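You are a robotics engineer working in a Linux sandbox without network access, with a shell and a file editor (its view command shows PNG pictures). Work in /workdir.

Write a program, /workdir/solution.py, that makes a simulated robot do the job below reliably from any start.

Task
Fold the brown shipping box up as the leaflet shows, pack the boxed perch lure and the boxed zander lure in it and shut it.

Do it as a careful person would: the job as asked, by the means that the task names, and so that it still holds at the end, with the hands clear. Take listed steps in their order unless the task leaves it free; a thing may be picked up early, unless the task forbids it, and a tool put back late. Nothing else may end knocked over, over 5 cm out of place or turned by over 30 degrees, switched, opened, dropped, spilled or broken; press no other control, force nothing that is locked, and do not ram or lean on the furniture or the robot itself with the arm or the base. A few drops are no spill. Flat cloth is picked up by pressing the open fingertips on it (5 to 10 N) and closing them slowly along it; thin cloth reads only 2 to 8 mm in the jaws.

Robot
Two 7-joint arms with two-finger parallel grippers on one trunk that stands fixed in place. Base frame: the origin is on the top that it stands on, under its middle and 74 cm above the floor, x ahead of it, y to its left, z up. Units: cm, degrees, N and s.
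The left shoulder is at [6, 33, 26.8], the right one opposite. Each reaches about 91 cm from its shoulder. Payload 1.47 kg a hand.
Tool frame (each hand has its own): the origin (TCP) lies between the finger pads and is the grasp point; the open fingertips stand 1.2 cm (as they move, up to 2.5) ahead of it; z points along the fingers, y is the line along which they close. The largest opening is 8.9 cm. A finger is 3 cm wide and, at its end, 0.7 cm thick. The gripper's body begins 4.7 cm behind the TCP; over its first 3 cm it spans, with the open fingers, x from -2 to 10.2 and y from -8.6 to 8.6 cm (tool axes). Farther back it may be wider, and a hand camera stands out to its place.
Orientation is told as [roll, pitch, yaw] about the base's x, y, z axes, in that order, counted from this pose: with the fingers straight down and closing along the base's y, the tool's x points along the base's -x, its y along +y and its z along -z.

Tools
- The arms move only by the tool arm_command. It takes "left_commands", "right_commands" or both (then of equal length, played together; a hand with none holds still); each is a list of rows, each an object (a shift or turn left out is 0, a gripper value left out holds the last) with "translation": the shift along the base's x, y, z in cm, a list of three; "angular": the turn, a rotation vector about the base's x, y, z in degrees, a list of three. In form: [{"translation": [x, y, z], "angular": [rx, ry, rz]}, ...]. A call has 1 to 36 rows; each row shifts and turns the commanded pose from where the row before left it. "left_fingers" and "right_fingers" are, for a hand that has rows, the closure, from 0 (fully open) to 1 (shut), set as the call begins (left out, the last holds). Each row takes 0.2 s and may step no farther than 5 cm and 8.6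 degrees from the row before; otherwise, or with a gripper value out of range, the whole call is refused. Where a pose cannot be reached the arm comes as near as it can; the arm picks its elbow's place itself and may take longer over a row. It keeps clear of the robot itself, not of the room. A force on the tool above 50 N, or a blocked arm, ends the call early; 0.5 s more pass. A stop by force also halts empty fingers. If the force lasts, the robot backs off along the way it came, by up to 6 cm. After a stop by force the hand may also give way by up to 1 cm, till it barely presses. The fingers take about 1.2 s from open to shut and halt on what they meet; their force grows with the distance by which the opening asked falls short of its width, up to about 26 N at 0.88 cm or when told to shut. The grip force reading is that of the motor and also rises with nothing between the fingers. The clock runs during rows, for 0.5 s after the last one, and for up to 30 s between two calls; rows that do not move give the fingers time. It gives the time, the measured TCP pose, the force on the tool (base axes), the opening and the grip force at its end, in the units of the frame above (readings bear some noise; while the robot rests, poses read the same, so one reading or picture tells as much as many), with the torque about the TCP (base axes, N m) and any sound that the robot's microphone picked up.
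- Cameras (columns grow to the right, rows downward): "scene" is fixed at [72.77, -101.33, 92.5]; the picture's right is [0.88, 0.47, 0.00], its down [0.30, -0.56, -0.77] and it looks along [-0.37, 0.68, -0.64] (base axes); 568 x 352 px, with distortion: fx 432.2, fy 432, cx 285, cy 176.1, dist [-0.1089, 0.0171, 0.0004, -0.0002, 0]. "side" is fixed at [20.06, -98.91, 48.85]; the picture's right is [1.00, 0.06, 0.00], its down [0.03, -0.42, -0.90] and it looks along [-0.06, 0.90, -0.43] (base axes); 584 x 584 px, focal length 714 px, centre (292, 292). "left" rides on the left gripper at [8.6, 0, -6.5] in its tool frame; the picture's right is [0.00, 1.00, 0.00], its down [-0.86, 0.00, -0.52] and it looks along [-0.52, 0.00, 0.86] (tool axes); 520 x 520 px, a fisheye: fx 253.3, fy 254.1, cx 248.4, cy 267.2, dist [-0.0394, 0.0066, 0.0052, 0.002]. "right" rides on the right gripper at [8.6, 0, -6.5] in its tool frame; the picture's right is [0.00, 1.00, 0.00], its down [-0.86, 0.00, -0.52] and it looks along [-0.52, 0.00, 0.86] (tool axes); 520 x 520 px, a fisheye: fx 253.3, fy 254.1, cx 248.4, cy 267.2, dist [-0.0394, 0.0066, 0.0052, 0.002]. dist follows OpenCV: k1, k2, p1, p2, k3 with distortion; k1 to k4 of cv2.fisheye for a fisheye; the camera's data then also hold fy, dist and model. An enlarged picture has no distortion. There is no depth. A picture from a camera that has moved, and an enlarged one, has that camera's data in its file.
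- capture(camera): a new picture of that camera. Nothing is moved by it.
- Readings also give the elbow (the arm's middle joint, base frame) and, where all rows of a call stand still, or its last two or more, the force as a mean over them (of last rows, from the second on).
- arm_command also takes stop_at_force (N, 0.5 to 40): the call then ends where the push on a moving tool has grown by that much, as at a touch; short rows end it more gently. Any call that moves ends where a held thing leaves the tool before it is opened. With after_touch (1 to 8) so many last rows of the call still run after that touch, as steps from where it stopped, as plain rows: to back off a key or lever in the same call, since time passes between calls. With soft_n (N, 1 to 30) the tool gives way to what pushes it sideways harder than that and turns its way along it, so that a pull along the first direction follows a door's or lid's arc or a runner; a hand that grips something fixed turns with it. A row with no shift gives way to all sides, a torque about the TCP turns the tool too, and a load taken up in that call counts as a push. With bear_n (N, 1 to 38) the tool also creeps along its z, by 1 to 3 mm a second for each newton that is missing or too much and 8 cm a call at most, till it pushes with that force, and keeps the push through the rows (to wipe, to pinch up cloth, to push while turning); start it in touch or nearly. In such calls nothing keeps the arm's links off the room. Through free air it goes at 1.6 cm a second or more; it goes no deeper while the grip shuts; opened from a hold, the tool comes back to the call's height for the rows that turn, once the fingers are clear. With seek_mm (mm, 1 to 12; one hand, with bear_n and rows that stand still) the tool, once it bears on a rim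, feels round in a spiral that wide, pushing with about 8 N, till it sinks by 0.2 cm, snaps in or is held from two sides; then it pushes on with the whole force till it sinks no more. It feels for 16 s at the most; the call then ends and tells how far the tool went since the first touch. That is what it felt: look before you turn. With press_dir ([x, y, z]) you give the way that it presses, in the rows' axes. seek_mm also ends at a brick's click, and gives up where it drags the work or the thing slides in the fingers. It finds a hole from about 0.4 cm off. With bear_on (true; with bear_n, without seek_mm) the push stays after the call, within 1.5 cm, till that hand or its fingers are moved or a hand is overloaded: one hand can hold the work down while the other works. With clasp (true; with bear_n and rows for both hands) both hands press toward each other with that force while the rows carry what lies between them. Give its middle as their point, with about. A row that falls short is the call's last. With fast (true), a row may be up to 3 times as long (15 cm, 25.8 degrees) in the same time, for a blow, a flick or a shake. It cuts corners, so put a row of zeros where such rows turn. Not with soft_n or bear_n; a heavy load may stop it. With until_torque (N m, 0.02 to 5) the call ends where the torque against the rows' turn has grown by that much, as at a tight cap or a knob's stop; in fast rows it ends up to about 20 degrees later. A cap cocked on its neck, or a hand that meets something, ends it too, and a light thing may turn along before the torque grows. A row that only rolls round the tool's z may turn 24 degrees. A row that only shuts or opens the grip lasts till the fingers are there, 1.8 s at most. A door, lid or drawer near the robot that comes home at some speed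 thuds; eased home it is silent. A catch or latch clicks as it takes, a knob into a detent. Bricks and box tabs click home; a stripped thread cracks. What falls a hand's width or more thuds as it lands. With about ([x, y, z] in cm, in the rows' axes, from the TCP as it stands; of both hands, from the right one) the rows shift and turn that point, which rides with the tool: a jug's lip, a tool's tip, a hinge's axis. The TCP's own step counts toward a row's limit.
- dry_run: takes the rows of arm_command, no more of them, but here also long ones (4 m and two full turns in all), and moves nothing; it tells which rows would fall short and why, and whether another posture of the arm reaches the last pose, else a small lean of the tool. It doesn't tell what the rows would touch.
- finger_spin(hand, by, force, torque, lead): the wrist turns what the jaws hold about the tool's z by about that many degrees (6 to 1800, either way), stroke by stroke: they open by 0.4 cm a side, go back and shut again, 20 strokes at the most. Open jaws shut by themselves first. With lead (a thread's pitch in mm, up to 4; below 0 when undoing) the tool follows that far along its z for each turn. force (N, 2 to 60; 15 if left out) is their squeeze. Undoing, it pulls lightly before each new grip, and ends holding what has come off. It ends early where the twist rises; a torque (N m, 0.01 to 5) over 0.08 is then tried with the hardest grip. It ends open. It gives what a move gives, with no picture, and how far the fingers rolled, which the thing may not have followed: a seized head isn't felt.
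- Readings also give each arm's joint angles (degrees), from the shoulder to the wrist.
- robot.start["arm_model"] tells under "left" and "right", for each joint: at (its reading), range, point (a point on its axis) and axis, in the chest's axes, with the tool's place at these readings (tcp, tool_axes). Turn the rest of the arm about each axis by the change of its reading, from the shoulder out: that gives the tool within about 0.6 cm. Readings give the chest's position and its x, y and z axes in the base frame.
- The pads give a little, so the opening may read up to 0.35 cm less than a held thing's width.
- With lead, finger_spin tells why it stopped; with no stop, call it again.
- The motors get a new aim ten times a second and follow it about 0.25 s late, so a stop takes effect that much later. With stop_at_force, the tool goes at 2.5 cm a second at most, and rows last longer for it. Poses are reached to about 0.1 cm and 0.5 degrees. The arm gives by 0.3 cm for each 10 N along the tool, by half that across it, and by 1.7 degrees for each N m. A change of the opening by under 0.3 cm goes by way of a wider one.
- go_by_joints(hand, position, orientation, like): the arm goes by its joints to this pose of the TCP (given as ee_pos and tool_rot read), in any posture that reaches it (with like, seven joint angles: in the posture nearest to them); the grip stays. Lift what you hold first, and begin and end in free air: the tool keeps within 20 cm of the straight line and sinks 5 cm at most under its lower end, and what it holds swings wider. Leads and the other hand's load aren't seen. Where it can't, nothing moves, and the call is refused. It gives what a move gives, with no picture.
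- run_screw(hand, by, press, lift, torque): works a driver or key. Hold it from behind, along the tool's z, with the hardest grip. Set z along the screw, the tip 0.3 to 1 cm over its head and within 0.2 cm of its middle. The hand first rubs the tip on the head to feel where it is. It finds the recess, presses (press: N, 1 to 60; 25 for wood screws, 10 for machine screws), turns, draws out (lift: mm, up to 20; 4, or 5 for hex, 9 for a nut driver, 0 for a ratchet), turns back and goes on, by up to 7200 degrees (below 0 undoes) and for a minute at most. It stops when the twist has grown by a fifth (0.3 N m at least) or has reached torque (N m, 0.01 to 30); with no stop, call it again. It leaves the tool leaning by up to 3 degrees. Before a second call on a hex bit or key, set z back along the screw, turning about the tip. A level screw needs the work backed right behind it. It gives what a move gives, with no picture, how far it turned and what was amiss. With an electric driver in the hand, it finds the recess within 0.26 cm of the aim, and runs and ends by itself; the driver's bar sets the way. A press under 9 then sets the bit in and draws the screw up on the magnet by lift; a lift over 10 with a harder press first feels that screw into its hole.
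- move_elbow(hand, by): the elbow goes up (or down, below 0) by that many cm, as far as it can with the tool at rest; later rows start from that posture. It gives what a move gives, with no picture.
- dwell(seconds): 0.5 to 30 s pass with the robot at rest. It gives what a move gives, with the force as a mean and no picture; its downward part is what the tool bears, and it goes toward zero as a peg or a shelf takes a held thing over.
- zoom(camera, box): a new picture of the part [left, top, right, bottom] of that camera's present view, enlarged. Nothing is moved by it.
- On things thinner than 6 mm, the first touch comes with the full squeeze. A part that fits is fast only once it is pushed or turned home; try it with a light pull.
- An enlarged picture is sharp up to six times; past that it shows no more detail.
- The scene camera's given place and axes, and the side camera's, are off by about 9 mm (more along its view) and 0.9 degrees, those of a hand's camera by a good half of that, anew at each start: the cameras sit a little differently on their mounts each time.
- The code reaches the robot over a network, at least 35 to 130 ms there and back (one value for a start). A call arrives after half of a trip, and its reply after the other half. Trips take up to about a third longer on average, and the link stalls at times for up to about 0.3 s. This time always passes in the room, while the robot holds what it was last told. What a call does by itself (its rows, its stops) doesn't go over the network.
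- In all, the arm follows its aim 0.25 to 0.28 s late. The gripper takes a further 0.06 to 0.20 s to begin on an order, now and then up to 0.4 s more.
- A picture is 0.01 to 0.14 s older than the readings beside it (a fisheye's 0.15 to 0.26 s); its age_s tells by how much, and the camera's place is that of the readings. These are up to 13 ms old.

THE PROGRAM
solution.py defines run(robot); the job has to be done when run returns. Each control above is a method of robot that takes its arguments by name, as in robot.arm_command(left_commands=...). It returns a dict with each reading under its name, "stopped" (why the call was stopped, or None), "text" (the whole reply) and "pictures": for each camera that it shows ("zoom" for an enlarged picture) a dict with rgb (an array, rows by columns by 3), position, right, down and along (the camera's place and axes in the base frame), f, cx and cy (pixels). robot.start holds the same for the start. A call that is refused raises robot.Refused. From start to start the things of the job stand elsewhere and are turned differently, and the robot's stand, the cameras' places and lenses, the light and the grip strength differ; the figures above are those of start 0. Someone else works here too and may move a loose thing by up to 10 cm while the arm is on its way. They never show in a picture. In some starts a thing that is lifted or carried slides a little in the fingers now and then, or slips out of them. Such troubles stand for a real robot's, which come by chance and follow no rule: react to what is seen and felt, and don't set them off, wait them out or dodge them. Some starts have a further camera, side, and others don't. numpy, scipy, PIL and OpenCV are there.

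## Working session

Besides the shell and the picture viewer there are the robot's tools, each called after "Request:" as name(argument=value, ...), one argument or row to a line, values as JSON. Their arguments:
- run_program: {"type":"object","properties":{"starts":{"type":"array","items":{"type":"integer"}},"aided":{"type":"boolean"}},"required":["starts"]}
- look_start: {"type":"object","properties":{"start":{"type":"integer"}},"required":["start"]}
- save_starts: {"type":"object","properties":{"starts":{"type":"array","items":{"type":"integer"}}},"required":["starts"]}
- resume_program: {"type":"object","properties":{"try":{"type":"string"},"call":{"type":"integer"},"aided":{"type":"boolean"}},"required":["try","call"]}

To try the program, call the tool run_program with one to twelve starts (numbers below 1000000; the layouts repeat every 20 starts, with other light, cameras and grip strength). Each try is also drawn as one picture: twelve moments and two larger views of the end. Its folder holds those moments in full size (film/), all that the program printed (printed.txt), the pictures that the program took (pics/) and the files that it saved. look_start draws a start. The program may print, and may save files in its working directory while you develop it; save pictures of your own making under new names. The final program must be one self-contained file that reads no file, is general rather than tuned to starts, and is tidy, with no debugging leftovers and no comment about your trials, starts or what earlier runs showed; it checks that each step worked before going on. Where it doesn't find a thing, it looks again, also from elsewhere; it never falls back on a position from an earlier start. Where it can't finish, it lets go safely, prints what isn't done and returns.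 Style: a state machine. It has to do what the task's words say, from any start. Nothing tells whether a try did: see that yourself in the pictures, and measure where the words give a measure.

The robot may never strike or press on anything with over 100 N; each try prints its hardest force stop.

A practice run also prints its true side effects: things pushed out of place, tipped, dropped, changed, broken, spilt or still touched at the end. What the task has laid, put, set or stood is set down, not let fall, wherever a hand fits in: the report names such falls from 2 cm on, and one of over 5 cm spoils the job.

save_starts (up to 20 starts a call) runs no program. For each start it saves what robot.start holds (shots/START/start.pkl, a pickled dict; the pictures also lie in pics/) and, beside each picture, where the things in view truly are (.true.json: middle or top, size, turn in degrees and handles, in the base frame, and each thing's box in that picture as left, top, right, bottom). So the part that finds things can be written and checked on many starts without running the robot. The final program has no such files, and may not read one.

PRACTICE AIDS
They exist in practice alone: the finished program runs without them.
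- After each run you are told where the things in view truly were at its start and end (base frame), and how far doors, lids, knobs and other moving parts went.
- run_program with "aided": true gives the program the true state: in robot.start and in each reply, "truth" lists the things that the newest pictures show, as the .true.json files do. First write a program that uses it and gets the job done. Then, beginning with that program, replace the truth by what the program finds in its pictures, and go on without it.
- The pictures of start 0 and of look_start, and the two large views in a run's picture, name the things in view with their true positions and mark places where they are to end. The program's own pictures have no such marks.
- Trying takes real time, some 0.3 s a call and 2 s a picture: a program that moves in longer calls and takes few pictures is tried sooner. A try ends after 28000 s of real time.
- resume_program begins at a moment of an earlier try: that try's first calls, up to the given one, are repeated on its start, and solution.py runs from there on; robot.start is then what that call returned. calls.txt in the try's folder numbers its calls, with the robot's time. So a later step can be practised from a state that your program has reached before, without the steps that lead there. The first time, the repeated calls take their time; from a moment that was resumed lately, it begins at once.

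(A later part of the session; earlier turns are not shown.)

```bash
cd /workdir; cat dev/src/i_job.py
```

```text
# ---------------------------------------------------------------- the job

class Crew(Rehearsal):
    """Plays a recipe with the robot's hands."""

    def __init__(self, job, plan, thing):
        super().__init__(thing)
        self.job, self.hands = job, job.hands
        self.hand = dict(zip((WORKER, HELPER), plan.hands))
        self.asked = None

    def begin(self, *poses, **openings):
        self.move({role: [pose] for role, pose in zip(self.hand, poses)}, step=1.5)

    def move(self, ways, opening=None, **options):
        self.asked = next(iter(ways.values()))[-1]
        return self.hands.move({self.hand[role]: self.thing.pose @ np.array(way) for role, way in ways.items()},
                               opening={self.hand[role]: width for role, width in (opening or {}).items()}, **options)

    def hold(self, pose, force):
        super().hold(pose, force)
        self.job.confirm(self.thing, self.hand[WORKER])

    def land(self, role, pose, force):
        self.move({role: [backed(pose, -0.6)]}, step=0.15, stop_at_force=2)
        self.bear(role, force, rest=7, bear_on=True)
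        if self.hands.force(self.hand[role])[2] < force / 2:
            raise Setback('the finger found nothing to bear on')

    def bear(self, role, force, **options):
        hand = self.hand[role]
        self.hands.move({hand: [self.hands.aim[hand]]}, bear_n=force, press_dir=[0, 0, -1], **options)

    def pinch(self, pose, thinnest, thickest):
        """Card gives way slowly, so jaws that stand too wide are given time."""
        super().pinch(pose, thinnest, thickest)
        for _ in range(8):
            if self.hands.opening(self.hand[WORKER]) > thickest:
                self.wait(1.5)
        if not thinnest < self.hands.opening(self.hand[WORKER]) < thickest:
            raise Setback('the jaws did not close on what they should')

    def let_up(self, pose):
        self.bear(HELPER, 5, rest=4)
        super().let_up(pose)

    def wait(self, seconds):
        self.hands.wait(seconds)

    def push(self, direction):
        return self.hands.force(self.hand[WORKER]) @ self.thing.pose[:3, :3] @ direction

    def shortfall(self):
        return position(np.linalg.inv(self.thing.pose) @ self.hands.aim[self.hand[WORKER]]) - position(self.asked)


TABLE = Thing('table', BOARD, np.zeros(3))
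SURVEY = [((33, 19, 29), (1, 0, 0), 0), ((30, 15, 29), (-0.9, -0.44, 0), -28)]


class Job:
    """The state machine: each state is a method that returns the next one."""

    def __init__(self, robot):
        self.hands = Hands(robot)
        self.room = Room(self.hands)
        self.eyes = Eyes(self.hands)
        self.planner = Planner(self.hands, self.room)
        self.stages, self.step, self.plan = stages(), None, None
        self.box, self.board, self.arrived = None, None, False
        self.lures, self.packed = {}, set()
        self.seen, self.carrier, self.grip, self.spot, self.postures = False, None, None, None, {}
        self.tries, self.looks, self.searches = Counter(), 0, 0

    def run(self):
        state = self.survey
        while state:
            try:
                self.room.enter(self.box)
                state = state()
            except Setback as setback:
                print(f'Setback: {setback}.')
                self.planner.shunned += [(hand, self.postures[hand]) for hand in setback.hands]
                self.room.walls -= 2 * isinstance(setback, Bump)
                state = self.recover
            except Stuck as reason:
                print(f'Cannot go on: {reason}.')
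                state = self.finish

    def count(self, what, limit):
        self.tries[what] += 1
        if self.tries[what] > limit:
            raise Stuck(f'too many tries to {what}')

    def is_done(self, step):
        if step.lure:
            return step.lure in self.packed
        return step.sound in self.hands.heard and all(low <= self.box.angles.get(panel, 0) <= high
                                                      for panel, (low, high) in step.limits.items())

    def left_to_do(self):
        stages = [[step for step in stage if not (self.box and self.is_done(step))] for stage in self.stages]
        return [stage for stage in stages if stage]

    # ------------------------------------------------------------ states

    def survey(self):
        """Looks the table over with both hands and finds the blank, the board, the leaflet and the table's edge."""
        self.count('survey the table', 3)
        pictures = []
        for point, out, lean in SURVEY:
            left, right = (finger(vec(*point) * (1, side, 1), unit(vec(*out) * (1, side, 1)), lean) for side in (1, -1))
            self.approach(self.planner.cast([partial(stand_by, pose=left, helper=right)], TABLE, ['left']))
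            pictures += self.eyes.look()
        box = self.eyes.calibrate(pictures)
        board = box and self.eyes.best(self.eyes.search(Thing('box', BOARD), pictures, ~box.footprint(1)), pictures, 0)
        if not board:
            raise Setback('the blank and the board were not both found')
        self.box, self.board = box, board
        for name in ('perch', 'zander'):
            guess = Thing(name, CARD, board.place, BOARD_TOP)
            self.lures[name] = self.eyes.find(guess, pictures) or guess
        chart(self.room, self.eyes, pictures, self.box, self.board)
        self.planner.lay_grid(self.box.place[2])
        return self.choose

    def choose(self):
        """Picks the next step that can be done with the box where it is."""
        stages = self.left_to_do()
        if not stages:
            return self.finish
        self.step = stages[0][0]
        if self.carrier:
            self.plan = self.carrying(self.step.recipes, self.box) if self.grip == GRIPS[0] else None
            return self.put if self.plan else self.set_aside
        if self.step.lure and not self.seen:
            return self.find_lure
        if self.step.lure and self.planner.straight_pick(self.step, self.lures[self.step.lure], self.box):
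            return self.pick
        # A flat blank can only be shifted. Where that does not help, a wing is creased early, to turn the blank by.
        agendas = [stages] + [[[wing_step(side, u)]] for side, u in ACROSS.items() if not handles(self.box)]
        for agenda, needed in itertools.product(agendas, (0.4 if self.arrived else ROOMY, 0)):
            options = [(self.planner.plan(step, self.box, needed), step) for step in agenda[0]]
            self.plan, self.step = max(options, key=lambda option: option[0].score if option[0] else -np.inf)
            if self.plan:
                self.arrived = False
                return self.pick if self.step.lure else self.fold
            relocation = self.planner.relocation(agenda, self.box, ROOMY * bool(needed))
            if relocation:
                return partial(self.relocate, *relocation)
        raise Stuck('there is no place for the box where the arms can do the next step')

    def relocate(self, plan, place, last):
        self.count('move the box', 30)
        self.step = None
        plan.recipe(self.prepare(plan, self.box))
        self.box.place, self.arrived = place, last
        return self.examine

    def fold(self):
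        self.count(self.step.name, 7)
        self.plan.recipe(self.prepare(self.plan, self.box))
        self.box.angles.update(self.step.leaves)
        return self.examine

    def examine(self):
        """Finds the box again and measures the panels of the step just tried."""
        pictures = self.eyes.look()
        box, states = self.eyes.find(self.box, pictures), self.step and self.step.states
        if box is None and states:
            box = self.eyes.find(self.eyes.measure(self.box, pictures, states)[0], pictures)
        if box is None:
            return self.look_again
        self.box = box
        if states:
            self.box, lead = self.eyes.measure(box, pictures, states)
            if self.looks < 2 and lead < (3 if self.is_done(self.step) else 8):
                self.box = box
                return self.look_again
            self.report(self.step)
        self.step, self.looks = None, 0
        return self.choose

    def look_again(self):
        self.looks += 1
        if self.looks > 8:
            raise Stuck('the box is nowhere to be seen')
        self.view(self.box)
        return self.examine

    def find_lure(self):
        """Looks where the lure was last and, in between, in the box, on the board and all over the table."""
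        lure = self.lures[self.step.lure]
        self.count(f'find the {lure.name} lure', 45)
        grid = block((8, 32, 56), range(-60, 61, 24), [0])
        grid = sorted(grid[on_map(self.room.off_table, grid) < 3], key=lambda place: length((place - lure.place)[:2]))
        places = [lure.place, self.box.place, *grid[:2], self.board.place, *grid[2:]]
        guess = lure.changed(places[self.searches // 2 % len(places)]) if self.searches % 2 else lure
        self.searches += 1
        return partial(self.check_lure, guess) if self.view(guess) else self.find_lure

    def check_lure(self, guess=None):
        """Tells whether the lure lies in the box and, if it does not, how it can be picked up."""
        pictures, last = self.eyes.look(), replace(self.lures[self.step.lure], behind=self.box)
        lure = last if last.share_inside() > 0.95 and self.eyes.mottled(last, pictures) else self.eyes.find(last, pictures)
        if lure is None and guess:
            lure = self.eyes.best(self.eyes.search_card(last.changed(guess.place), pictures), pictures)
        if lure is None:
            return self.find_lure
        lure.level = BOARD_TOP if BOARD.covers(0, apply(np.linalg.inv(self.board.pose), position(lure.pose)[None]))[0] else 0.35
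        self.lures[lure.name] = lure
        inside = lure.share_inside() > 0.95
        self.room.low = signed_distance(self.board.footprint() | lure.footprint(1) & ~inside)
        if inside:
            self.packed.add(lure.name)
            self.report(self.step)
            self.searches = 0
            return self.choose
        picks = {hand: self.planner.cast(either_way(pick_case, grip=GRIPS[0]), lure, [hand], ROOMY) for hand in SIDE}
        self.step.hands, self.seen = [hand for hand in SIDE if picks[hand]] or SIDE, True
        return self.choose

    def pick(self):
        """Picks the lure up, if need be with a grip that serves only to bring it into better reach."""
        self.count(self.step.name, 10)
        lure = self.lures[self.step.lure]
        lure.behind = self.box
        plan, self.spot = self.planner.straight_pick(self.step, lure, self.box), None
        if plan is None:
            plan, self.spot = self.planner.awkward_pick(self.step, lure, self.box)
        if plan is None:
            self.planner.failed += [(self.step.name, self.box.place, 9)] * 2
            return self.choose
        crew = self.prepare(plan, lure)
        self.carrier, self.grip = plan.hands[0], plan.recipe.keywords['grip']
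        plan.recipe(crew)
        return self.choose

    def put(self):
        """Looks how far the lure has slid in the fingers, and sets it down in the box."""
        crew = self.prepare(self.plan, self.box)
        held = self.held()
        seen = self.eyes.fit(held, self.eyes.look(self.carrier), reaches=(2.5, 1.5, 0.7, 0.4))
        slid = (position(seen.pose) - position(held.pose)) @ self.box.pose[:3, 0]
        if abs(slid) > 2.8:
            return self.set_aside
        self.plan.recipe(crew, slid=np.clip(slid, -1.2, 1.2))
        self.let_go()
        return self.check_lure

    def set_aside(self, anywhere=False):
        """Sets the lure down on the table, at a spot from where it can go straight into the box."""
        lure = self.lures[self.step.lure]
        for spot in filter(None, [self.spot, *self.planner.free_spots(lure, self.box)[:150:2], lure]):
            plan = self.carrying(either_way(put_case, grip=self.grip), spot)
            if plan and (anywhere or spot is lure or self.planner.straight_pick(self.step, spot, self.box)):
                self.approach(plan)
                plan.recipe(Crew(self, plan, spot))
                self.let_go()
                return self.check_lure
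        raise Stuck(f'there is no place to set the {lure.name} lure down')

    def recover(self):
        """Lifts the hands, notes whether a lure is still held and looks at the box anew."""
        self.count('recover', 30)
        self.hands.wait(0.5)
        if self.carrier and abs(self.hands.opening(self.carrier) - CASE[1]) > 0.4:
            self.let_go()
        self.seen = False
        self.withdraw()
        return self.examine if self.box else self.survey

    def finish(self):
        try:
            if self.carrier:
                self.step = self.left_to_do()[0][0]
                self.set_aside(anywhere=True)
            self.withdraw()
        except (Setback, Stuck) as setback:
            print(f'The hands could not be cleared: {setback}.')
        left = [step.name for stage in self.left_to_do() for step in stage]
        print(f'Not done: {"; ".join(left)}.' if left else 'The box is folded, packed and shut.')

    # ------------------------------------------------------------ what the states share

    def report(self, step):
        print(f'{"Done" if self.is_done(step) else "Not done yet"}: {step.name}.')
        if self.is_done(step):
            self.planner.shunned.clear()
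        else:
            self.planner.failed.append((step.name, self.box.place, 4))

    def carrying(self, recipes, thing):
        return self.planner.cast(recipes, thing, [self.carrier], loaded={self.carrier: [self.hands.joints(self.carrier)]})

    def held(self):
        """The lure where it would be if it sat in the fingers as gripped."""
        pose = self.hands.pose(self.carrier) @ np.linalg.inv(case_grip(1, self.grip))
        yaw = math.degrees(math.atan2(pose[1, 0], pose[0, 0]))
        return Thing(self.left_to_do()[0][0].lure, CARD, vec(*pose[:2, 3], yaw), pose[2, 3])

    def let_go(self):
        """Notes that the lure has left the hand, under which it is to be looked for."""
        lure = self.held()
        self.lures[lure.name] = replace(lure, level=0.35)
        self.carrier, self.seen, self.searches = None, False, 0

    def withdraw(self):
        """Lifts the hands, last the one that holds the box down."""
        for hand in sorted(SIDE, key=lambda hand: self.hands.force(hand)[2]):
            pose = self.hands.aim[hand] = self.hands.pose(hand)
            if hand != self.carrier and 0.15 < self.hands.opening(hand) < CASE[1] + 0.4:
                self.hands.open({hand: self.hands.opening(hand) + 2})
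            for _ in range(8 * (pose[2, 3] < 16)):
                with suppress(OutOfReach):
                    self.hands.move({hand: [shift((17 - pose[2, 3]) * Z) @ pose]}, step=1.2)
                    break

    def view(self, thing):
        """Brings a hand's camera over a thing, each time from another side; tells whether it could."""
        self.tries['views'] += 1
        workers = [hand for hand in SIDE if hand != self.carrier]
        for offsets, turned in itertools.product(((2, -5), (9, -13)), (0, 45, -45, 90)):
            outs = [turn(Z, 70 * self.tries['views'] + turned + side)[:3, 0] for side in (0, 180)]
            recipes = [partial(stand_by, pose=finger(offset * out + 20 * Z, out)) for offset in offsets for out in outs]
            plan = self.planner.cast(recipes, thing, workers, 0.5)
            if plan:
                self.approach(plan)
                return True
        return False

    def confirm(self, thing, *cameras):
        """Takes a last look before a thing is touched."""
        pictures = self.eyes.look(*cameras)
        if cameras and self.eyes.quality(thing, pictures)[1] < 30:
            return
        found = self.eyes.find(thing, pictures)
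        if found is None or length((found.place - thing.place)[:2]) > 20:
            raise Setback(f'the {thing.name} is not to be seen')
        change = wrap(found.place - thing.place)
        distance = length(change * (1, 1, 0.3))
        thing.place = thing.place + change * (0.6 if distance < 0.6 else 1)
        if distance > 2:
            raise Setback(f'the {thing.name} has moved')

    def prepare(self, plan, thing):
        """Brings the hands to where a plan begins, checks that it can be played and gives the crew to play it."""
        self.approach(plan)
        self.hands.check_reach(dict(zip(plan.hands, plan.ways)))
        self.confirm(thing)
        return Crew(self, plan, thing)

    def approach(self, plan):
        """Takes both hands to where a plan begins, one after the other, parking them first if they are in each other's way."""
        if plan is None:
            raise Setback('the arms cannot reach there')
        self.postures = dict(zip(plan.hands, plan.joints))
        widths = {hand: width for hand, width in zip(plan.hands, plan.openings) if hand != self.carrier}
        balked = [hand for hand, _ in self.planner.shunned[-1:]]
        goals = sorted(zip(plan.hands, plan.joints, plan.poses), key=lambda goal: goal[0] in balked)
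        parks = [(hand, joints, None) for hand in SIDE if hand != self.carrier for joints in self.planner.parking(hand)[::2]]
        detours = [[]] + [[park] for park in parks] + [[a, b] for a, b in itertools.permutations(parks, 2) if a[0] != b[0]]
        way = cache(lambda hand, *joints: self.way(hand, *np.array(joints)))
        for detour, order in itertools.product(detours, (goals, goals[::-1])):
            at, legs = {hand: self.hands.joints(hand) for hand in SIDE}, []
            for n, (hand, joints, pose) in enumerate(detour + order):
                if np.abs(joints - at[hand]).max() < 1.5:
                    continue
                if n <= len(detour) and mutual_room(arm_balls(hand, joints), arm_balls(OTHER[hand], at[OTHER[hand]]), False) < 0:
                    break
                waypoints = way(hand, *map(tuple, (at[hand], joints, at[OTHER[hand]])))
                if waypoints is None:
                    break
                legs.append((hand, waypoints, pose))
                at[hand] = joints
            else:
                self.hands.open({hand: min(width, self.hands.opening(hand)) for hand, width in widths.items()})
                for leg in legs:
                    travel(self.hands, *leg)
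                return self.hands.open(widths)
        raise NoWay(plan.hands)

    def way(self, hand, start, goal, other_joints):
        """Joint waypoints for an arm, or None. A lure is carried as low as can be."""
        for ceiling in (15, 20, 26) if hand == self.carrier else ():
            waypoints = route(start, goal, partial(self.clearance, hand, other_joints, ceiling), partial(levelled, hand, ceiling - 2))
            if waypoints:
                return waypoints
        return route(start, goal, partial(self.clearance, hand, other_joints, None))

    def clearance(self, hand, other_joints, ceiling, joints):
        """How clear an arm on its way is of the room, the table, the other arm and the box.

        Under a `ceiling` the hand also has to stay level and over the table.
        """
        room, balls = self.planner.arm_room(hand, joints)
        tool = tool_pose(hand, joints)
        small = jaw_balls(tool, self.hands.opening(hand))
        if hand == self.carrier:
            small = np.concatenate([small, apply(tool @ np.linalg.inv(case_grip(1, self.grip)), block((-6, -2, 2, 6), (-1, 1), [1]))], -2)
        low = np.concatenate([balls[..., WRIST_AND_HAND, :], small], -2)
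        gaps = np.minimum(low[..., 2] - 3.5, self.room.to_box(low) - 2) - np.r_[RADIUS[WRIST_AND_HAND], [2] * small.shape[-2]]
        rooms = [room, gaps.min(-1), self.room.distance(small).min(-1) - 2,
                 mutual_room(balls, arm_balls(OTHER[hand], other_joints), False) - 1.5]
        if ceiling:
            rooms += [ceiling - tool[..., 2, 3], 20 * (-0.93 - tool[..., 2, 2] - self.grip[1] / 250), -3 - on_map(self.room.off_table, position(tool))]
        return np.stack(rooms, -1)


def run(robot):
    Job(robot).run()
```

```bash
cd /workdir; cat dev/src/h_planner.py
```

```text
# ---------------------------------------------------------------- planning

# The room that a plan leaves, in cm: the least that is reckoned with, what a flipped wrist counts as, and what is liked.
ENOUGH, FLIPPED, ROOMY = 0.7, 1.2, 1.25


class Rehearsal:
    """A crew that only notes the poses that a recipe goes through and the spots that need the table under them."""

    def __init__(self, thing):
        self.thing, self.moments, self.spots = thing, [], []

    def angle(self, panel):
        return self.thing.angles.get(panel, 0)

    def begin(self, *poses, opening=0, helper_opening=0):
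        self.moments, self.openings = [np.array(poses)], (opening, helper_opening if len(poses) > 1 else WIDEST)

    def move(self, ways, **_):
        self.moments += side_by_side([ways.get(role, [pose]) for role, pose in zip((WORKER, HELPER), self.moments[-1])])

    def work(self, *poses, opening=None, **options):
        return self.move({WORKER: poses}, opening=None if opening is None else {WORKER: opening}, **options)

    def lower(self, role, pose):
        if self.move({role: [pose]}, step=1, stop_at_force=6):
            raise Setback('a hand met something on its way down')

    def hold(self, pose, force):
        self.lower(HELPER, backed(pose, 0.9))
        self.land(HELPER, pose, force)
        self.stands_on(pose)

    def land(self, role, pose, force):
        self.move({role: [pose]})

    def pinch(self, pose, thinnest, thickest):
        self.work(pose, opening=0, rest=4)

    def let_up(self, pose):
        self.move({HELPER: [backed(pose)]})

    def stands_on(self, pose):
        self.spots.append(position(backed(pose, -tip_ahead(0))))

    def wait(self, seconds):
        pass

    def push(self, direction):
        return np.inf

    def shortfall(self):
        return np.zeros(3)


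def rehearse(recipe, thing):
    rehearsal = Rehearsal(thing)
    recipe(rehearsal)
    rehearsal.moments = thinned(filled_in(rehearsal.moments * (1 + (len(rehearsal.moments) == 1)), 2, 6), 2, 6)
    return rehearsal


@dataclass
class Plan:
    """A recipe with its hands (worker first) and, for each, the posture, pose and opening to begin with."""
    recipe: object
    hands: tuple
    joints: tuple
    poses: tuple
    openings: tuple
    ways: np.ndarray
    score: float


class Planner:
    """Finds hands and postures for a recipe, and places where the box leaves room for the next steps."""
    STYLES = vec((0, 1), (18, 1), (36, 1), (12, -1), (36, -1))

    def __init__(self, hands, room):
        self.hands, self.room = hands, room
        self.posts = np.minimum(stand_distance(MAP), stand_distance(MAP + 10 * Z))
        self.failed, self.shunned = [], []
        self.places, self.known = None, {}

    def lay_grid(self, yaw):
        """The places that the box may be brought to; what is found out about them is kept."""
        self.places, self.known = block(range(3, 46, 3), range(-27, 28, 3), yaw + np.arange(0, 360, 10)), {}

    def arm_room(self, hand, joints, picking=False):
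        balls = arm_balls(hand, joints)
        gaps = self.room.distance(balls, picking & (np.arange(len(BALLS)) >= len(BALLS) - 2)) - RADIUS
        rooms = [joint_room(joints), own_room(balls), gaps[..., 1:].min(-1)]
        if picking:
            jaws = jaw_balls(tool_pose(hand, joints), WIDEST)
            rooms += [np.minimum(stand_distance(jaws) - 1.5, self.room.to_box(jaws) - 2.5).min(-1),
                      (self.room.to_box(balls) - RADIUS - 1).min(-1)]
        return np.min(rooms, 0), balls

    def support(self, poses, spots):
        return (-on_map(self.room.off_table, apply(poses, vec(*spots))) - 2).min(-1) if spots else np.full(poses.shape[:-2], 9.)

    def parking(self, hand):
        """Postures out of the way, with the camera on the middle of the table."""
        poses = np.array([finger(vec(x, y * SIDE[hand], z), unit(vec(ahead, SIDE[hand], 0)))
                          for x, y, z, ahead in ((36, 29, 26, 0.5), (36, 33, 33, -1), (44, 32, 33, 0.5), (30, 33, 52, 0.5), (35, 22, 36, 2))])
        joints = np.concatenate([joints_for(hand, poses, swivel, 1) for swivel in (15, 40)])
        return joints[self.arm_room(hand, joints)[0] > 0]

    def plans(self, recipe, thing, workers=tuple(SIDE), needed=0., loaded=None):
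        """All plans for a recipe with the thing where it lies; `loaded` gives a worker's postures before or after, with a lure."""
        rehearsal = rehearse(recipe, thing)
        ways = (thing.pose @ rehearsal.moments).swapaxes(0, 1)
        for worker in workers if self.support(thing.pose, rehearsal.spots) >= needed else ():
            hands = (worker, OTHER[worker])
            second = self.tracks(hands[1], ways[1] if len(ways) > 1 else None, False, needed)
            first = self.tracks(worker, ways[0], thing.shape is CARD, needed, loaded and loaded[worker]) if second else []
            for (joints, balls, merit), (others, other_balls, other_merit) in itertools.product(first, second):
                room = mutual_room(balls, other_balls, len(ways) > 1).min()
                if room > needed:
                    poses = (ways[0, 0], ways[1, 0] if len(ways) > 1 else tool_pose(hands[1], others))
                    score = np.interp(room, (0, 3, 12), (0, 3, 3 + 0.6 * (len(ways) == 1))) + merit + other_merit
                    yield Plan(recipe, hands, (joints, others), poses, rehearsal.openings, ways, score)

    def cast(self, recipes, *terms, **named_terms):
        """The best plan for any of the recipes, or None; the first recipe with a good one is taken."""
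        plans = []
        for recipe in recipes:
            plans += self.plans(recipe, *terms, **named_terms)
            if any(plan.score > (5 if len(plan.ways) > 1 else 7.5) for plan in plans):
                break
        return max(plans, key=lambda plan: plan.score, default=None)

    def plan(self, step, box, needed=0.):
        return self.cast(step.recipes, box, step.hands, needed) if self.suits(step, box, box.place) else None

    def straight_pick(self, step, lure, box):
        """A plan to pick a lure up such that the hand can go on to set it into the box."""
        loaded = {hand: [plan.joints[0] for recipe in step.recipes for plan in self.plans(recipe, box, [hand], 0.4)] for hand in SIDE}
        return self.cast(either_way(pick_case, grip=GRIPS[0]), lure, [hand for hand in SIDE if loaded[hand]], 0.8, loaded)

    def awkward_pick(self, step, lure, box):
        """A plan to pick a lure up by any grip and a spot to set it down on, from where it can go straight into the box."""
        spots = list(itertools.islice((spot for spot in self.free_spots(lure, box)[:200] if self.straight_pick(step, spot, box)), 25))
        for needed, grip, hand in itertools.product((0.8, 0), GRIPS, SIDE):
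            picks = either_way(pick_case, grip=grip)
            for spot in spots if self.cast(picks, lure, [hand], needed) else ():
                puts = [plan.joints[0] for recipe in either_way(put_case, grip=grip) for plan in self.plans(recipe, spot, [hand], needed + 0.2)]
                plan = puts and self.cast(picks, lure, [hand], needed, {hand: puts})
                if plan:
                    return plan, spot
        return None, None

    def free_spots(self, lure, box):
        """The lure at places on the bare table, first those that have room round them and are near the box."""
        places = block(range(14, 50, 4), range(-48, 49, 4), range(0, 180, 45))
        outline = apply(placed(places), block((-8, -4, 0, 4, 8), (-7, 0, 7), [0]))
        others = [signed_distance(box.footprint()), self.room.low, self.room.tall - 4, self.room.walls, self.posts - 2, -self.room.off_table + 3]
        room = on_map(np.min(others, 0), outline).min(1)
        cost = length((places - box.place)[:, :2]) + length((places - lure.place)[:, :2]) / 2 - 4 * np.minimum(room, 4)
        return [replace(lure, place=places[n], level=0) for n in np.argsort(cost) if room[n] > 0.5]

    def tracks(self, hand, way, picking, needed, loaded=None):
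        """The first postures from which a hand gets through a way (or stands by), each with its balls along it and a merit."""
        joints = self.parking(hand) if way is None else postures(hand, way[0])
        shunned = np.reshape([posture for arm, posture in self.shunned if arm == hand], (-1, 7))
        joints = joints[(self.arm_room(hand, joints)[0] > needed) & (length(joints[:, None] - shunned) > 12).all(1)]
        if loaded and len(joints):
            joints = joints[stays_level(hand, joints, loaded)]
        if not len(joints):
            return []
        joints = joints[:, None] if way is None else follow(hand, joints, way)
        room, balls = self.arm_room(hand, joints, picking)
        room, first = np.minimum(room, steadiness(joints)).min(1), joints[:, 0]
        room = np.minimum(room, np.where(first[:, 5] > 0, 3, FLIPPED))
        merit = room - (first[:, 5] < 0) - length(first - self.hands.joints(hand)) / 200
        return list(zip(first[room > needed], balls[room > needed], merit[room > needed]))

    def sweep(self, hand, way, poses):
        """Roughly, for each style of posture and each pose of the box: the room that an arm has on a way, and its balls."""
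        style, pose = np.indices((len(self.STYLES), len(poses))).reshape(2, -1)
        room, live = np.where(self.STYLES[style, 1] > 0, 3, FLIPPED), np.arange(len(pose))
        balls, before = np.zeros((len(pose), len(way), len(BALLS), 3), np.float32), np.full((len(pose), 7), np.nan)
        for n, tool in enumerate(way):
            if n and np.allclose(tool, way[n - 1]):
                balls[live, n] = balls[live, n - 1]
                continue
            joints = joints_for(hand, poses[pose[live]] @ tool, *self.STYLES[style[live]].T)
            steady = ~(np.abs(joints - before[live]) > 90).any(1)
            before[live], room[live] = joints, np.min([room[live], joint_room(joints) * steady, steadiness(joints)], 0)
            live = live[room[live] > ENOUGH]
            own, balls[live, n] = self.arm_room(hand, before[live])
            room[live] = np.minimum(room[live], own)
            live = live[room[live] > ENOUGH]
        return room.reshape(len(self.STYLES), -1), balls.reshape(len(self.STYLES), len(poses), *balls.shape[1:])

    def estimate(self, name, recipes, box, numbers, workers=tuple(SIDE)):
        """Roughly, the room (up to 3 cm) that the best of the recipes leaves with the box at these places of the grid."""
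        known = self.known.setdefault((name, *workers), np.full(len(self.places), np.nan))
        new = numbers[np.isnan(known[numbers])]
        best, poses = np.full(len(new), ENOUGH), placed(self.places[new])
        for recipe, worker in itertools.product(recipes if len(new) else [], workers):
            rehearsal = rehearse(recipe, box)
            ways = thinned(rehearsal.moments, 7, 25).swapaxes(0, 1)
            room, live, balls = self.support(poses, rehearsal.spots)[None], np.arange(len(new)), None
            for hand, way in list(zip((worker, OTHER[worker]), ways))[::-1]:
                hopeful = (room.max(0) > best[live]) & (best[live] < 2)
                room, live, others = room[:, hopeful], live[hopeful], None if balls is None else balls[:, hopeful]
                if not len(live):
                    break
                own, balls = self.sweep(hand, way, poses[live])
                room = np.minimum(room[:, None], own)
                if others is not None:
                    a, b, n = np.nonzero(room > best[live])
                    room[a, b, n] = np.minimum(room[a, b, n], mutual_room(others[a, n], balls[b, n], True).min(-1))
                room = room.max(0)
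            best[live] = np.maximum(best[live], room.max(0))
        known[new] = best * (best > ENOUGH)
        return known[numbers]

    def box_room(self, box, places):
        """How clear the box is of everything at each place, and how far its flat parts reach under the robot's feet."""
        local, poses = box.shape.surface(box.angles, 3.5)[0], placed(places)
        points, now = apply(poses, local), apply(box.pose, local)
        posts = on_map(self.posts, points)
        room = np.minimum(on_map(np.minimum(self.room.tall, self.room.low), points) - 1.5, np.where(local[:, 2] > 1, posts - 2, 9))
        room = np.minimum(room, on_map(self.room.walls, points) - min(on_map(self.room.walls, now).min(), 2)).min(1)
        return np.minimum(room, self.support(poses, [(0, 7, 0), (-3, -2, 0), (3, -2, 0)]) - 1), np.maximum(0.5 - posts.min(1), 0)

    def suits(self, step, box, places):
        """Whether at each place the step has not failed twice and the panels that it raises are free of the robot's feet.

        The open lid must also leave a hand room at the board.
        """
        before, after = (BLANK.surface(angles, 3.5)[0] for angles in (box.angles, {**box.angles, **step.leaves}))
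        raised = np.concatenate([before, after])[np.tile(length(after - before) > 1, 2)]
        free = on_map(self.posts, apply(placed(places), raised)).min(-1, initial=9) > 1
        if step.lure:
            free &= on_map(self.room.low, apply(placed(places), before[before[:, 2] > 5])).min(-1) > 3.5
        near = [(length((places - place)[..., :2]) < radius) & (np.abs(wrap((places - place)[..., 2])) < 4 * radius)
                for name, place, radius in self.failed if name == step.name]
        return free & (np.sum(near, 0) < 2)

    def gains(self, stages, box, numbers, needed):
        """For these places of the grid, how many of the next steps seem to fit there, with a little extra for spare room."""
        gain, live = np.zeros(len(numbers)), np.arange(len(numbers))
        for stage in stages:
            rooms = np.zeros((len(stage), len(live)))
            for room, step in zip(rooms, stage):
                suited = self.suits(step, box, self.places[numbers[live]])
                room[suited] = self.estimate(step.name, step.recipes, box, numbers[live[suited]], step.hands)
            gain[live] += ((rooms > needed) * (0.55 + 0.15 * rooms)).sum(0)
            live = live[(rooms > needed).all(0)]
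            box = box.changed(**{panel: angle for step in stage for panel, angle in step.leaves.items()})
            if not len(live):
                break
        return gain

    def relocation(self, stages, box, needed):
        """A plan that takes the box toward a place with room for the next steps, where it leaves it and whether that is the goal."""
        grips = handles(box)
        if not grips and np.abs(wrap(self.places[:, 2] - box.place[2])).min() > 2:
            self.lay_grid(box.place[2])
        places = self.places
        start = np.argmin(length(wrap(places - box.place)))
        room, under = self.box_room(box, places)
        passable = room > min(room[start], 0) - 0.3
        if grips:
            passable[passable] = np.max([self.estimate(panel, [partial(stand_by, pose=grip) for grip in poses], box, np.flatnonzero(passable))
                                         for panel, poses in grips.items()], 0) > 0
        else:
            passable &= places[:, 2] == places[start, 2]
        toll = 1 + np.maximum(3 - room, 0) ** 2 / 2 + under
        passable[start] = True
        costs, _ = cheapest_ways(places, np.where(passable, toll, np.inf), start)
        goals = np.flatnonzero(np.isfinite(costs) & (room > 0) & (length(wrap(places - box.place)) > 1))
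        gains = self.gains(stages, box, goals, needed + 0.3)
        for goal in goals[np.argsort(0.006 * costs[goals] + 0.3 * under[goals] - gains - 100 * (gains > 0))][:min(40, (gains > 0).sum())]:
            if not any(self.plan(step, box.changed(places[goal]), max(needed, 0.5)) for step in stages[0]):
                continue
            for _ in range(4):
                costs, before = cheapest_ways(places, np.where(passable, toll, np.inf), start)
                if not np.isfinite(costs[goal]):
                    break
                way = [goal]
                while way[0] != start and before[way[0]] != start:
                    way.insert(0, before[way[0]])
                for count in sorted({math.ceil(min(len(way), 99 if grips else 4) * share) for share in (1, 0.8, 0.6, 0.45, 0.3, 0.15)})[::-1]:
                    plan = self.cast(self.shoves(box, places[way[:count]], grips), box)
                    if plan:
                        return plan, places[way[count - 1]], count == len(way)
                passable[way[0]] = way[0] == start
        return None

    @staticmethod
    def shoves(box, places, grips):
        """The recipes that take the box through these places."""
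        way = np.linalg.inv(box.pose) @ placed(places)
        if grips:
            return [partial(slide_box, grip=grip, way=way) for poses in grips.values() for grip in poses]
        offset = position(way[-1])
        slip = offset * (1 / DRAG_SHARE - 1)
        spots = block(range(-12, 13, 4), range(-16, 25, 4), [0.3])
        pads = spots[:, None, None] + np.multiply.outer((-0.5, 0, 0.5), slip)[:, None] + block((-2.2, 2.2), (-2.2, 2.2), [0])
        spots = spots[np.any([BLANK.covers(i, pads, 0.4) for i in range(len(BLANK.names))], 0).all((1, 2))]
        handiest = np.argsort(length(apply(box.pose, spots + offset / 2) - 26 * X))[:6]
        return [partial(drag_blank, press=finger(spot - slip / 2, out), offset=offset) for spot in spots[handiest] for out in (X, Y, -X, -Y)]


def cheapest_ways(places, toll, start):
    """Dijkstra's search over a grid of places that wraps round in yaw; a toll per place weighs the way through it."""
    shape = [len(np.unique(axis)) for axis in places.T]
    numbers = np.pad(np.arange(len(places)).reshape(shape), ((1, 1), (1, 1), (0, 0)), mode='edge')
    here = np.arange(len(places))
    pairs = np.unique(np.concatenate([np.column_stack([here, np.roll(numbers, step, (0, 1, 2))[1:-1, 1:-1].ravel()])
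                                      for step in itertools.product((-1, 0, 1), repeat=3)]), axis=0)
    a, b = pairs[np.isfinite(toll[pairs]).all(1) & (pairs[:, 0] != pairs[:, 1])].T
    weights = length(wrap(places[a] - places[b]) * (1, 1, 0.2)) * (toll[a] + toll[b]) / 2
    return dijkstra(sparse.csr_matrix((weights, (a, b)), (len(places),) * 2), indices=start, return_predecessors=True)
```

```bash
cd /workdir; cat dev/src/e_sight.py
```

```text
# ---------------------------------------------------------------- seeing

# A thing's colour next to the table's, as tests that must all hold: weights of log red, green and blue, and a least sum.
# The first test alone brings out its edges. The box is brown, the perch lure's card green and the zander lure's yellow.
TINTS = {'table': vec((-1, 0, 1, -0.16)), 'box': vec((1, 0, -1, 0.22)),
         'perch': vec((-1.5, 1.8, -0.3, 0), (0, 6, -6, -0.3)),
         'zander': vec((0, 1.5, -1.5, 0.38), (8, -8, 0, 0.32), (-8, 8, 0, -2.2))}

# How well an outline must agree with the pictures to be taken at all, and to be taken without a further search.
LIKELY, SURE = 0.3, 0.65


def robot_blobs(hands, viewer):
    """Balls (centre, radius) that cover what the robot may hide from a hand's camera."""
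    links = [(start, end, radius + 0.8) for start, end, radius in STAND]
    for hand in SIDE:
        joints = position(arm_frames(hand, hands.joints(hand)))
        links += [(joints[a], joints[b], radius) for a, b, radius in ((0, 2, 8), (2, 4, 8.5), (4, 6, 6))
                  if hand != viewer or a == 0]
        half, tip = hands.opening(hand) / 2, tip_ahead(hands.opening(hand))
        parts = [((0, 0, -15), (0, 0, -7), 5.5), ((-4, 0, -10), (9, 0, -8.5), 3)] if hand != viewer else []
        for side in (1, -1):
            parts += [((x, side * (half + 0.5), tip - 0.6), (x, side * (half + 0.8), tip - 4), 1.15) for x in (-1, 0, 1)]
            parts += [((0, side * (half + 1), tip - 4.6), (0, side * (half + 3.8), tip - 6.4), 2),
                      ((0, side * (half + 3.8), tip - 6.4), (0, 0, -5), 2)]
        links += [(*apply(hands.pose(hand), vec(start, end)), radius) for start, end, radius in parts]
    return [(centre, radius) for start, end, radius in links
            for centre in np.linspace(np.maximum(start, (-99, -99, 0)), end, 2 + int(2 * length(end - start) / radius))]


class Picture:
    """A hand camera's picture in log colours, with a mask of what the robot does not hide."""

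    def __init__(self, shot, hand, hands, eyes):
        self.shot, self.hand, self.eyes = shot, hand, eyes
        self.mount = shift(vec(*shot['position']))
        self.mount[:3, :3] = np.column_stack([shot['right'], shot['down'], shot['along']])
        self.logs = np.log(cv2.GaussianBlur(np.asarray(shot['rgb'], np.float32), (0, 0), 0.7) + 4)
        self.bright, self.tints = self.logs.mean(2), {}
        clear = (self.bright > math.log(13)).astype(np.uint8)
        clear[int(shot['cy'] + 0.6 * shot['f']):] = 0
        centres, radii = map(np.array, zip(*robot_blobs(hands, hand)))
        pixels, ahead = self.project(centres)
        distances = length(centres - position(self.mount))
        for pixel, distance, radius in zip(pixels[ahead], distances[ahead], radii[ahead]):
            size = shot['f'] * math.asin(min(radius / distance, 0.6))
            cv2.circle(clear, np.round(pixel).astype(int).tolist(), round(size), 0, -1)
        self.clear = cv2.erode(clear, np.ones((7, 7)), borderValue=0)

    @property
    def pose(self):
        error = self.eyes.errors[self.hand]
        return self.mount @ moved(np.eye(4), error[:3], error[3:])

    def project(self, points, pose=None):
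        pose = self.pose if pose is None else pose
        local = (points - position(pose)) @ pose[:3, :3]
        sideways = length(local[..., :2]) + 1e-9
        angle = np.arctan2(sideways, local[..., 2])
        spread = angle * np.polyval([*self.shot['dist'][::-1], 1], np.minimum(angle, 1.4) ** 2) / sideways
        scale, centre = vec(self.shot['f'], self.shot['fy']), vec(self.shot['cx'], self.shot['cy'])
        return centre + scale * local[..., :2] * spread[..., None], angle < 1.45

    @staticmethod
    def sample(image, pixels):
        rows_and_columns = [pixels[..., 1].ravel(), pixels[..., 0].ravel()]
        return ndimage.map_coordinates(image, rows_and_columns, np.float32, order=1).reshape(pixels.shape[:-1])

    def at(self, image, points):
        """The image's values where these points show, and whether they show."""
        pixels, ahead = self.project(points)
        return self.sample(image, pixels), ahead & (self.sample(self.clear, pixels) > 0.5)

    def tint(self, name, tests=None):
        """Above 0 where the colour is the thing's."""
        if (name, tests) not in self.tints:
            colours = self.logs - self.eyes.table_colour[self.hand]
            self.tints[name, tests] = np.min([colours @ test[:3] - test[3] for test in TINTS[name][:tests]], 0)
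        return self.tints[name, tests]

    def face(self, image, card):
        """The image's values over as much of a card as shows."""
        points = apply(card.pose, block(np.linspace(-6, 6, 25), np.linspace(-1.6, 1.6, 9), [CARD.height]))
        values, shown = self.at(image, points)
        return values[shown & in_sight(card.behind or card, points, position(self.pose))]

    def silhouette(self, thing):
        mask = np.zeros(self.clear.shape, np.uint8)
        for frame, rim in zip(thing.frames(), thing.shape.rims):
            pixels, ahead = self.project(apply(frame, rim))
            if ahead.sum() > 2:
                cv2.fillPoly(mask, [np.round(pixels[ahead] * 16).astype(np.int32)], 1, shift=4)
        return mask


def in_sight(thing, points, eye):
    """Whether none of the thing's panels lies between the eye and each point."""
    free = np.ones(len(points), bool)
    for i, frame in enumerate(np.linalg.inv(thing.frames())):
        start, rays = apply(frame, points), apply(frame, eye[None]) - apply(frame, points)
        share = (thing.shape.height - start[:, 2]) / (rays[:, 2] + 1e-9)
        between = (share * length(rays) > 0.4) & (share < 1)
        free[between] &= ~thing.shape.covers(i, (start + share[:, None] * rays)[between], 0.1)
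    return free


class Edges:
    """A thing's edges as one picture should show them, and how strongly it shows edges beside each."""
    OFFSETS = np.linspace(-1, 1, 41)

    def __init__(self, thing, picture, reach):
        shape, eye = thing.shape, position(picture.pose)
        frames = thing.frames()
        points = dot(frames[shape.owner, :3, :3], shape.marks[:, None]) + position(frames[shape.owner])
        tangents = dot(frames[shape.owner, :3, :3], shape.tangents[:, None])
        creased = np.array([abs(thing.angles.get(name, 0)) > 15 for name in shape.names])[shape.owner] | ~shape.hinged
        shown = picture.at(picture.clear, points)[1] & in_sight(thing, points, eye) & in_sight(thing.behind or thing, points, eye)
        self.marks = np.flatnonzero(creased & shown)
        points, tangents, owner = points[self.marks], tangents[self.marks], shape.owner[self.marks]
        across = unit(np.cross(tangents, points - eye))
        self.pixels = picture.project(points)[0]
        along = picture.project(points + 0.25 * tangents)[0] - self.pixels
        self.normals = unit(along[:, ::-1] * (1, -1))
        self.scale = np.abs(dot(picture.project(points + 0.1 * across)[0] - self.pixels, self.normals)) * 10
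        self.share = np.minimum(length(along) * 4 / self.scale, 1)

        # Against the table an edge shows as a step in colour; against card or the brown floor, as a change of brightness.
        covered = picture.silhouette(thing)
        probe = self.normals * (2 + 0.3 * self.scale[:, None])
        self.outward = np.round(picture.sample(covered, self.pixels - probe) - picture.sample(covered, self.pixels + probe))
        neighbour = np.where(shape.hinged[self.marks], np.array(shape.parents)[owner], owner)
        bulge = np.maximum(*[np.abs(dot(frames[i, :3, 2], across)) for i in (owner, neighbour)])
        self.rim = self.outward * bulge * shape.thickness / 2 * self.scale
        self.steps = self.OFFSETS * np.maximum(reach * self.scale, 2.5)[:, None]
        line = self.pixels[:, None] + (self.rim[:, None] + self.steps)[..., None] * self.normals[:, None]
        strip = line + np.multiply.outer([-1, 0, 1], along)[:, :, None]
        tints, brights = ([picture.sample(image, strip + side * self.normals[:, None]).mean(0) for side in (-half, half)]
                          for image, half in ((picture.tint(thing.name, 1), 1.5), (picture.bright, 1)))
        colour, shade = self.outward[:, None] * (tints[0] - tints[1]) / (0.06 if shape is CARD else 0.1), np.abs(brights[0] - brights[1]) / 0.05
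        within, beyond = (picture.sample(picture.tint(thing.name), line[np.arange(len(line)), 20 + side * self.outward.astype(int)])
                          for side in (-20, 20))
        self.coloured = (self.outward != 0) & ((beyond < 0) | (thing.shape is not BLANK))
        self.own = (within > -0.25) | (thing.shape is not CARD)
        self.strength = np.where(self.coloured[:, None], colour, shade * (np.minimum(*tints) > -0.05)) * picture.sample(picture.clear, line)

    def matches(self):
        """Each edge's distance in pixels from the best edge in the picture, and how far that is to be trusted."""
        best = np.argmax(np.sqrt(np.maximum(self.strength, 0)) * (1 - 0.4 * self.OFFSETS ** 2), 1)
        peak = self.strength[np.arange(len(best)), best]
        near = np.abs(self.steps - self.steps[np.arange(len(best)), best, None]) < 3
        weights = np.maximum(self.strength - 0.6 * peak[:, None], 0) * near + 1e-9
        trust = np.clip(peak - 0.7, 0, 1) * self.share * np.where(self.coloured, 1, 0.25)
        return (weights * self.steps).sum(1) / weights.sum(1), trust * (best > 0) * (best < len(self.OFFSETS) - 1)

    def agreement(self):
        """For each edge, from -1 if the picture shows none near to 1 if it shows a clear one."""
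        return np.clip((self.strength * (1 - 0.5 * self.OFFSETS ** 2)).max(1) * self.own - 1, -1, 1) * self.share


def best_places(grid, yaws, points, kinds, maps, count=5):
    """The few places on a grid where a pattern of points gathers most, each point from the map of its kind in `maps(yaw)`."""
    rows, columns, _ = grid.shape
    scores = np.zeros((len(yaws), rows, columns), np.float32)
    for score, yaw in zip(scores, yaws):
        padded = np.pad(maps(yaw), ((0, 0), (40, 40), (40, 40)))
        cells = np.round(apply(turn(Z, yaw), points)[:, :2] / length(grid[1, 0] - grid[0, 0])).astype(int) + 40
        for kind, (i, j) in zip(kinds, cells):
            score += padded[kind, i:i + rows, j:j + columns]
    peaks = np.argwhere((scores == ndimage.maximum_filter(scores, 7, mode='wrap')) & (scores > max(0.4 * scores.max(), 0)))
    return [vec(*grid[i, j, :2], yaws[k]) for k, i, j in sorted(peaks, key=lambda peak: -scores[tuple(peak)])[:count]]


class Eyes:
    """Takes pictures, fits the things to them and learns on the way how the cameras sit on their mounts."""

    def __init__(self, hands):
        self.hands = hands
        self.errors, self.certainty, self.table_colour = dict.fromkeys(SIDE, np.zeros(6)), None, {}

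    def look(self, *cameras):
        self.hands.wait(0.5)
        return [Picture(self.hands.call('capture', camera=hand)['pictures'][hand], hand, self.hands, self) for hand in cameras or SIDE]

    def learn_table_colour(self, pictures):
        """The table is the least red of what lies round the robot's feet."""
        for hand in SIDE:
            colours = []
            for picture in (picture for picture in pictures if picture.hand == hand):
                pixels, ahead = picture.project(block(range(-4, 27), range(-36, 37), [0]))
                pixels = pixels[ahead & (picture.sample(picture.clear, pixels) > 0.5)].astype(int)
                colours.append(picture.logs[pixels[:, 1], pixels[:, 0]])
            colours = np.concatenate(colours)
            warmth = colours[:, 0] - colours[:, 2]
            self.table_colour[hand] = np.median(colours[np.abs(warmth - np.percentile(warmth, 15)) < 0.05], 0)

    def evidence(self, name, pictures, height, slack=0.):
        """A map of how much the pictures show of a thing's colour at that height: from -1 (none) to 1, and 0 where hidden."""
        seen = [picture.at(picture.tint(name), MAP + height * Z) for picture in pictures]
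        votes = sum(np.clip((values + slack) * 15, -1, 1) * shown for values, shown in seen)
        return votes / np.maximum(sum(shown * 1 for _, shown in seen), 1)

    def fit(self, thing, pictures, free=(), reaches=(1.2, 0.7, 0.4, 0.4), learn=False):
        """The thing, moved and with its `free` panels turned so that its edges lie on those in the pictures."""
        count = 4 + len(free)
        size = count + 12 + 6 * len(pictures)
        firmness = 0.5 if thing.level > 3 else 1e6
        prior = np.diag(np.r_[[0.01] * 3, firmness, [0.02] * len(free), [0] * 12, np.tile([100] * 3 + [50] * 3, len(pictures))])
        prior[count:count + 12, count:count + 12] = self.certainty + (0 if learn else 1e6) * np.eye(12)
        total = np.zeros(size)

        def altered(change):
            angles = {name: thing.angles.get(name, 0) + change[4 + k] for k, name in enumerate(free)}
            return replace(thing.changed(thing.place + change[:3], **angles), level=thing.level + change[3])

        def marks(change):
            frames = altered(change).frames()[thing.shape.owner]
            return dot(frames[:, :3, :3], thing.shape.marks[:, None]) + position(frames)

        for reach in reaches:
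            points = marks(np.zeros(count))
            nudged = [marks(0.05 * step) for step in np.eye(count)]
            slopes, misses, trusts = [], [], []
            for n, picture in enumerate(pictures):
                edges = Edges(thing, picture, reach)
                seen = [picture.project(each[edges.marks])[0] for each in nudged]
                seen += [picture.project(points[edges.marks], picture.pose @ moved(np.eye(4), step[:3], step[3:]))[0] for step in 0.05 * np.eye(6)]
                effect = dot(np.array(seen) - edges.pixels, edges.normals).T / 0.05
                slope = np.zeros((len(effect), size))
                slope[:, :count] = effect[:, :count]
                for first in (count + 6 * list(SIDE).index(picture.hand), count + 12 + 6 * n):
                    slope[:, first:first + 6] = effect[:, count:]
                slopes.append(slope)
                miss, trust = edges.matches()
                misses.append(miss)
                trusts.append(trust)
            slope, miss, trust = map(np.concatenate, (slopes, misses, trusts))
            change = np.zeros(size)
            for tolerance in np.geomspace(6 * reach, 0.8, 6):
                weights = trust / (1 + ((miss - slope @ change) / tolerance) ** 2) ** 2
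                normal = slope.T * weights @ slope + prior
                change = np.linalg.solve(normal, slope.T * weights @ miss - prior @ total)
            thing = altered(change)
            total[:count + 12] += change[:count + 12]
            for k, hand in enumerate(SIDE):
                self.errors[hand] = self.errors[hand] + change[count + 6 * k:count + 6 * k + 6]
        if learn:
            self.certainty = np.linalg.inv(np.linalg.inv(normal)[count:count + 12, count:count + 12])
        return thing

    def quality(self, thing, pictures):
        """How well the thing's outline agrees with the pictures, from -1 to 1, and on how many points that rests."""
        edges = [Edges(thing, picture, 0.35) for picture in pictures]
        agreement = np.concatenate([each.agreement()[each.outward != 0] for each in edges])
        return agreement.sum() / (sum(each.share[each.outward != 0].sum() for each in edges) + 5), len(agreement)

    def measure(self, thing, pictures, states):
        """The thing as it is believed to be or in one of these states, whichever explains the pictures best.

        Also gives its lead over the states that differ much from it.
        """
        options = [thing, *(thing.changed(**state) for state in states)]
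        scores = np.array([self.likeness(option, pictures) for option in options])
        angles = np.array([[option.angles.get(panel, 0) for panel in states[0]] for option in options])
        best = np.argmax(scores - np.minimum(np.abs(angles - angles[0]).max(1) / 8, 2))
        lead = scores[best] - scores[np.abs(angles - angles[best]).max(1) > 20].max()
        return self.fit(options[best], pictures, [panel for panel in states[0] if panel != 'wall top'], (0.7, 0.4, 0.3)), lead

    @staticmethod
    def likeness(thing, pictures):
        """How well the pictures show the thing's edges, less how much they show of other colours within its outline."""
        score = 0
        for picture in pictures:
            foreign = np.clip(-picture.tint(thing.name) * 15, 0, 1) * picture.clear
            pixels_per_cm = picture.shot['f'] / length(position(picture.pose) - position(thing.pose))
            score += Edges(thing, picture, 0.4).agreement().sum() - (foreign * picture.silhouette(thing)).sum() / pixels_per_cm ** 2
        return score

    def find(self, thing, pictures):
        """The thing near its last place or else anywhere; None if the pictures do not show it."""
        raised = [panel for panel, angle in thing.angles.items() if abs(angle) > 10 and panel != 'wall top']
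        found = self.fit(thing, pictures, raised)
        if self.quality(found, pictures)[0] < SURE:
            found = self.best([found, *(self.search_card if thing.shape is CARD else self.search)(thing, pictures)], pictures)
            if found and thing.shape is BLANK and 'back wall' not in raised:
                # A lid that no longer lies flat shifts much of the outline.
                guesses = [self.fit(thing.changed(found.place, **{'back wall': angle}), pictures, raised) for angle in (0, 3, 6, 9)]
                found = self.best(guesses, pictures, SURE) or found
        elif thing.shape is BLANK:
            found = self.fit(found, pictures, raised, (0.4, 0.3), learn=True)
        return found and found.changed(**{panel: thing.angles[panel] for panel in raised})

    def best(self, things, pictures, least=LIKELY):
        qualities = [self.quality(thing, pictures) for thing in things]
        scores = [(quality * count, n) for n, (quality, count) in enumerate(qualities) if quality > least]
        return things[max(scores)[1]] if scores else None

    @staticmethod
    def mottled(card, pictures):
        """Whether a card's place shows a lure's mixed colours rather than plain brown; this holds even in the box's shade."""
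        faces = [picture.face(picture.logs @ vec(-1.3, 2.3, -1), card) for picture in pictures]
        spreads = [np.ptp(np.percentile(values, (25, 90))) for values in faces if len(values) > 90]
        return bool(spreads) and np.mean(spreads) > 0.055

    def calibrate(self, pictures):
        """Finds the flat blank and, by its outline, how the cameras sit; None if it is not to be seen."""
        self.errors, self.certainty = dict.fromkeys(SIDE, np.zeros(6)), np.eye(12) / 0.4 ** 2
        self.learn_table_colour(pictures)
        blank = self.best(self.search(Thing('box', BLANK), pictures), pictures, -0.3)
        return blank and self.best([self.fit(blank, pictures, reaches=(1.2, 0.7, 0.4, 0.4, 0.3), learn=True)], pictures)

    def search(self, thing, pictures, allowed=True):
        """The blank or the board at the few places on the `allowed` map cells where the pictures show most of its colour."""
        width = int(np.ptp(np.concatenate(thing.shape.outlines)[:, 0])) + 4
        points = thing.shape.surface(thing.angles, 3 if thing.shape is BLANK else 1.2)[0]
        if thing.shape is BOARD:
            points = points[~BOARD.covers(0, points, -2)]
        heights, levels = np.unique(np.round(points[:, 2] / 1.5) * 1.5, return_inverse=True)
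        evidence = np.array([self.evidence(thing.name, pictures, height) for height in heights])
        evidence = (evidence - ndimage.grey_opening(evidence, (1, width, width))) * allowed
        places = best_places(MAP, range(0, 360 if thing.shape is BLANK else 180, 6), points, levels, lambda yaw: evidence)
        return [self.fit(thing.changed(place), pictures, reaches=(2, 1.2, 0.7, 0.4)) for place in places]

    def search_card(self, card, pictures):
        """A card at the few places near its last one where its colour rises most over the surroundings, all along its edges."""
        steps, rise = np.arange(-27, 27, 0.25), 0
        grid = position(card.pose) + block(steps, steps, [CARD.height]).reshape(len(steps), -1, 3)
        for picture in pictures:
            values, shown = picture.at(picture.tint(card.name, 1), grid)
            near = ndimage.maximum_filter(picture.at(picture.tint(card.name), grid)[0], 4) > -0.05
            rise += np.stack(np.gradient(values), -1) * (ndimage.binary_erosion(shown) & near)[..., None]
        points, _, edges = CARD.spaced(CARD.outlines[0], 0.8, 0.5)
        places = best_places(grid, range(0, 180, 3), points, edges, lambda yaw: [
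            ndimage.maximum_filter(np.clip(rise @ way[:2] * 20, -1, 1), 2) for way in apply(turn(Z, yaw), CARD.inward[0])], 12)
        places = [place + 180 * Z * round((card.place[2] - place[2]) / 180) for place in places]
        cards = [self.fit(card.changed(place), pictures, reaches=(0.5, 0.4, 0.4)) for place in places]
        return [card for card in cards if self.credible(card, pictures)]

    def credible(self, card, pictures):
        """Whether a card shows a good outline and its own colour, and does not run through a wall of the box."""
        quality, count = self.quality(card, pictures)
        tints = np.concatenate([picture.face(picture.tint(card.name), card) for picture in pictures])
        return quality > 0.52 and count > 30 and (tints > -0.04).sum() > 0.2 * len(tints) and not 0.05 < card.share_inside() < 0.95
```

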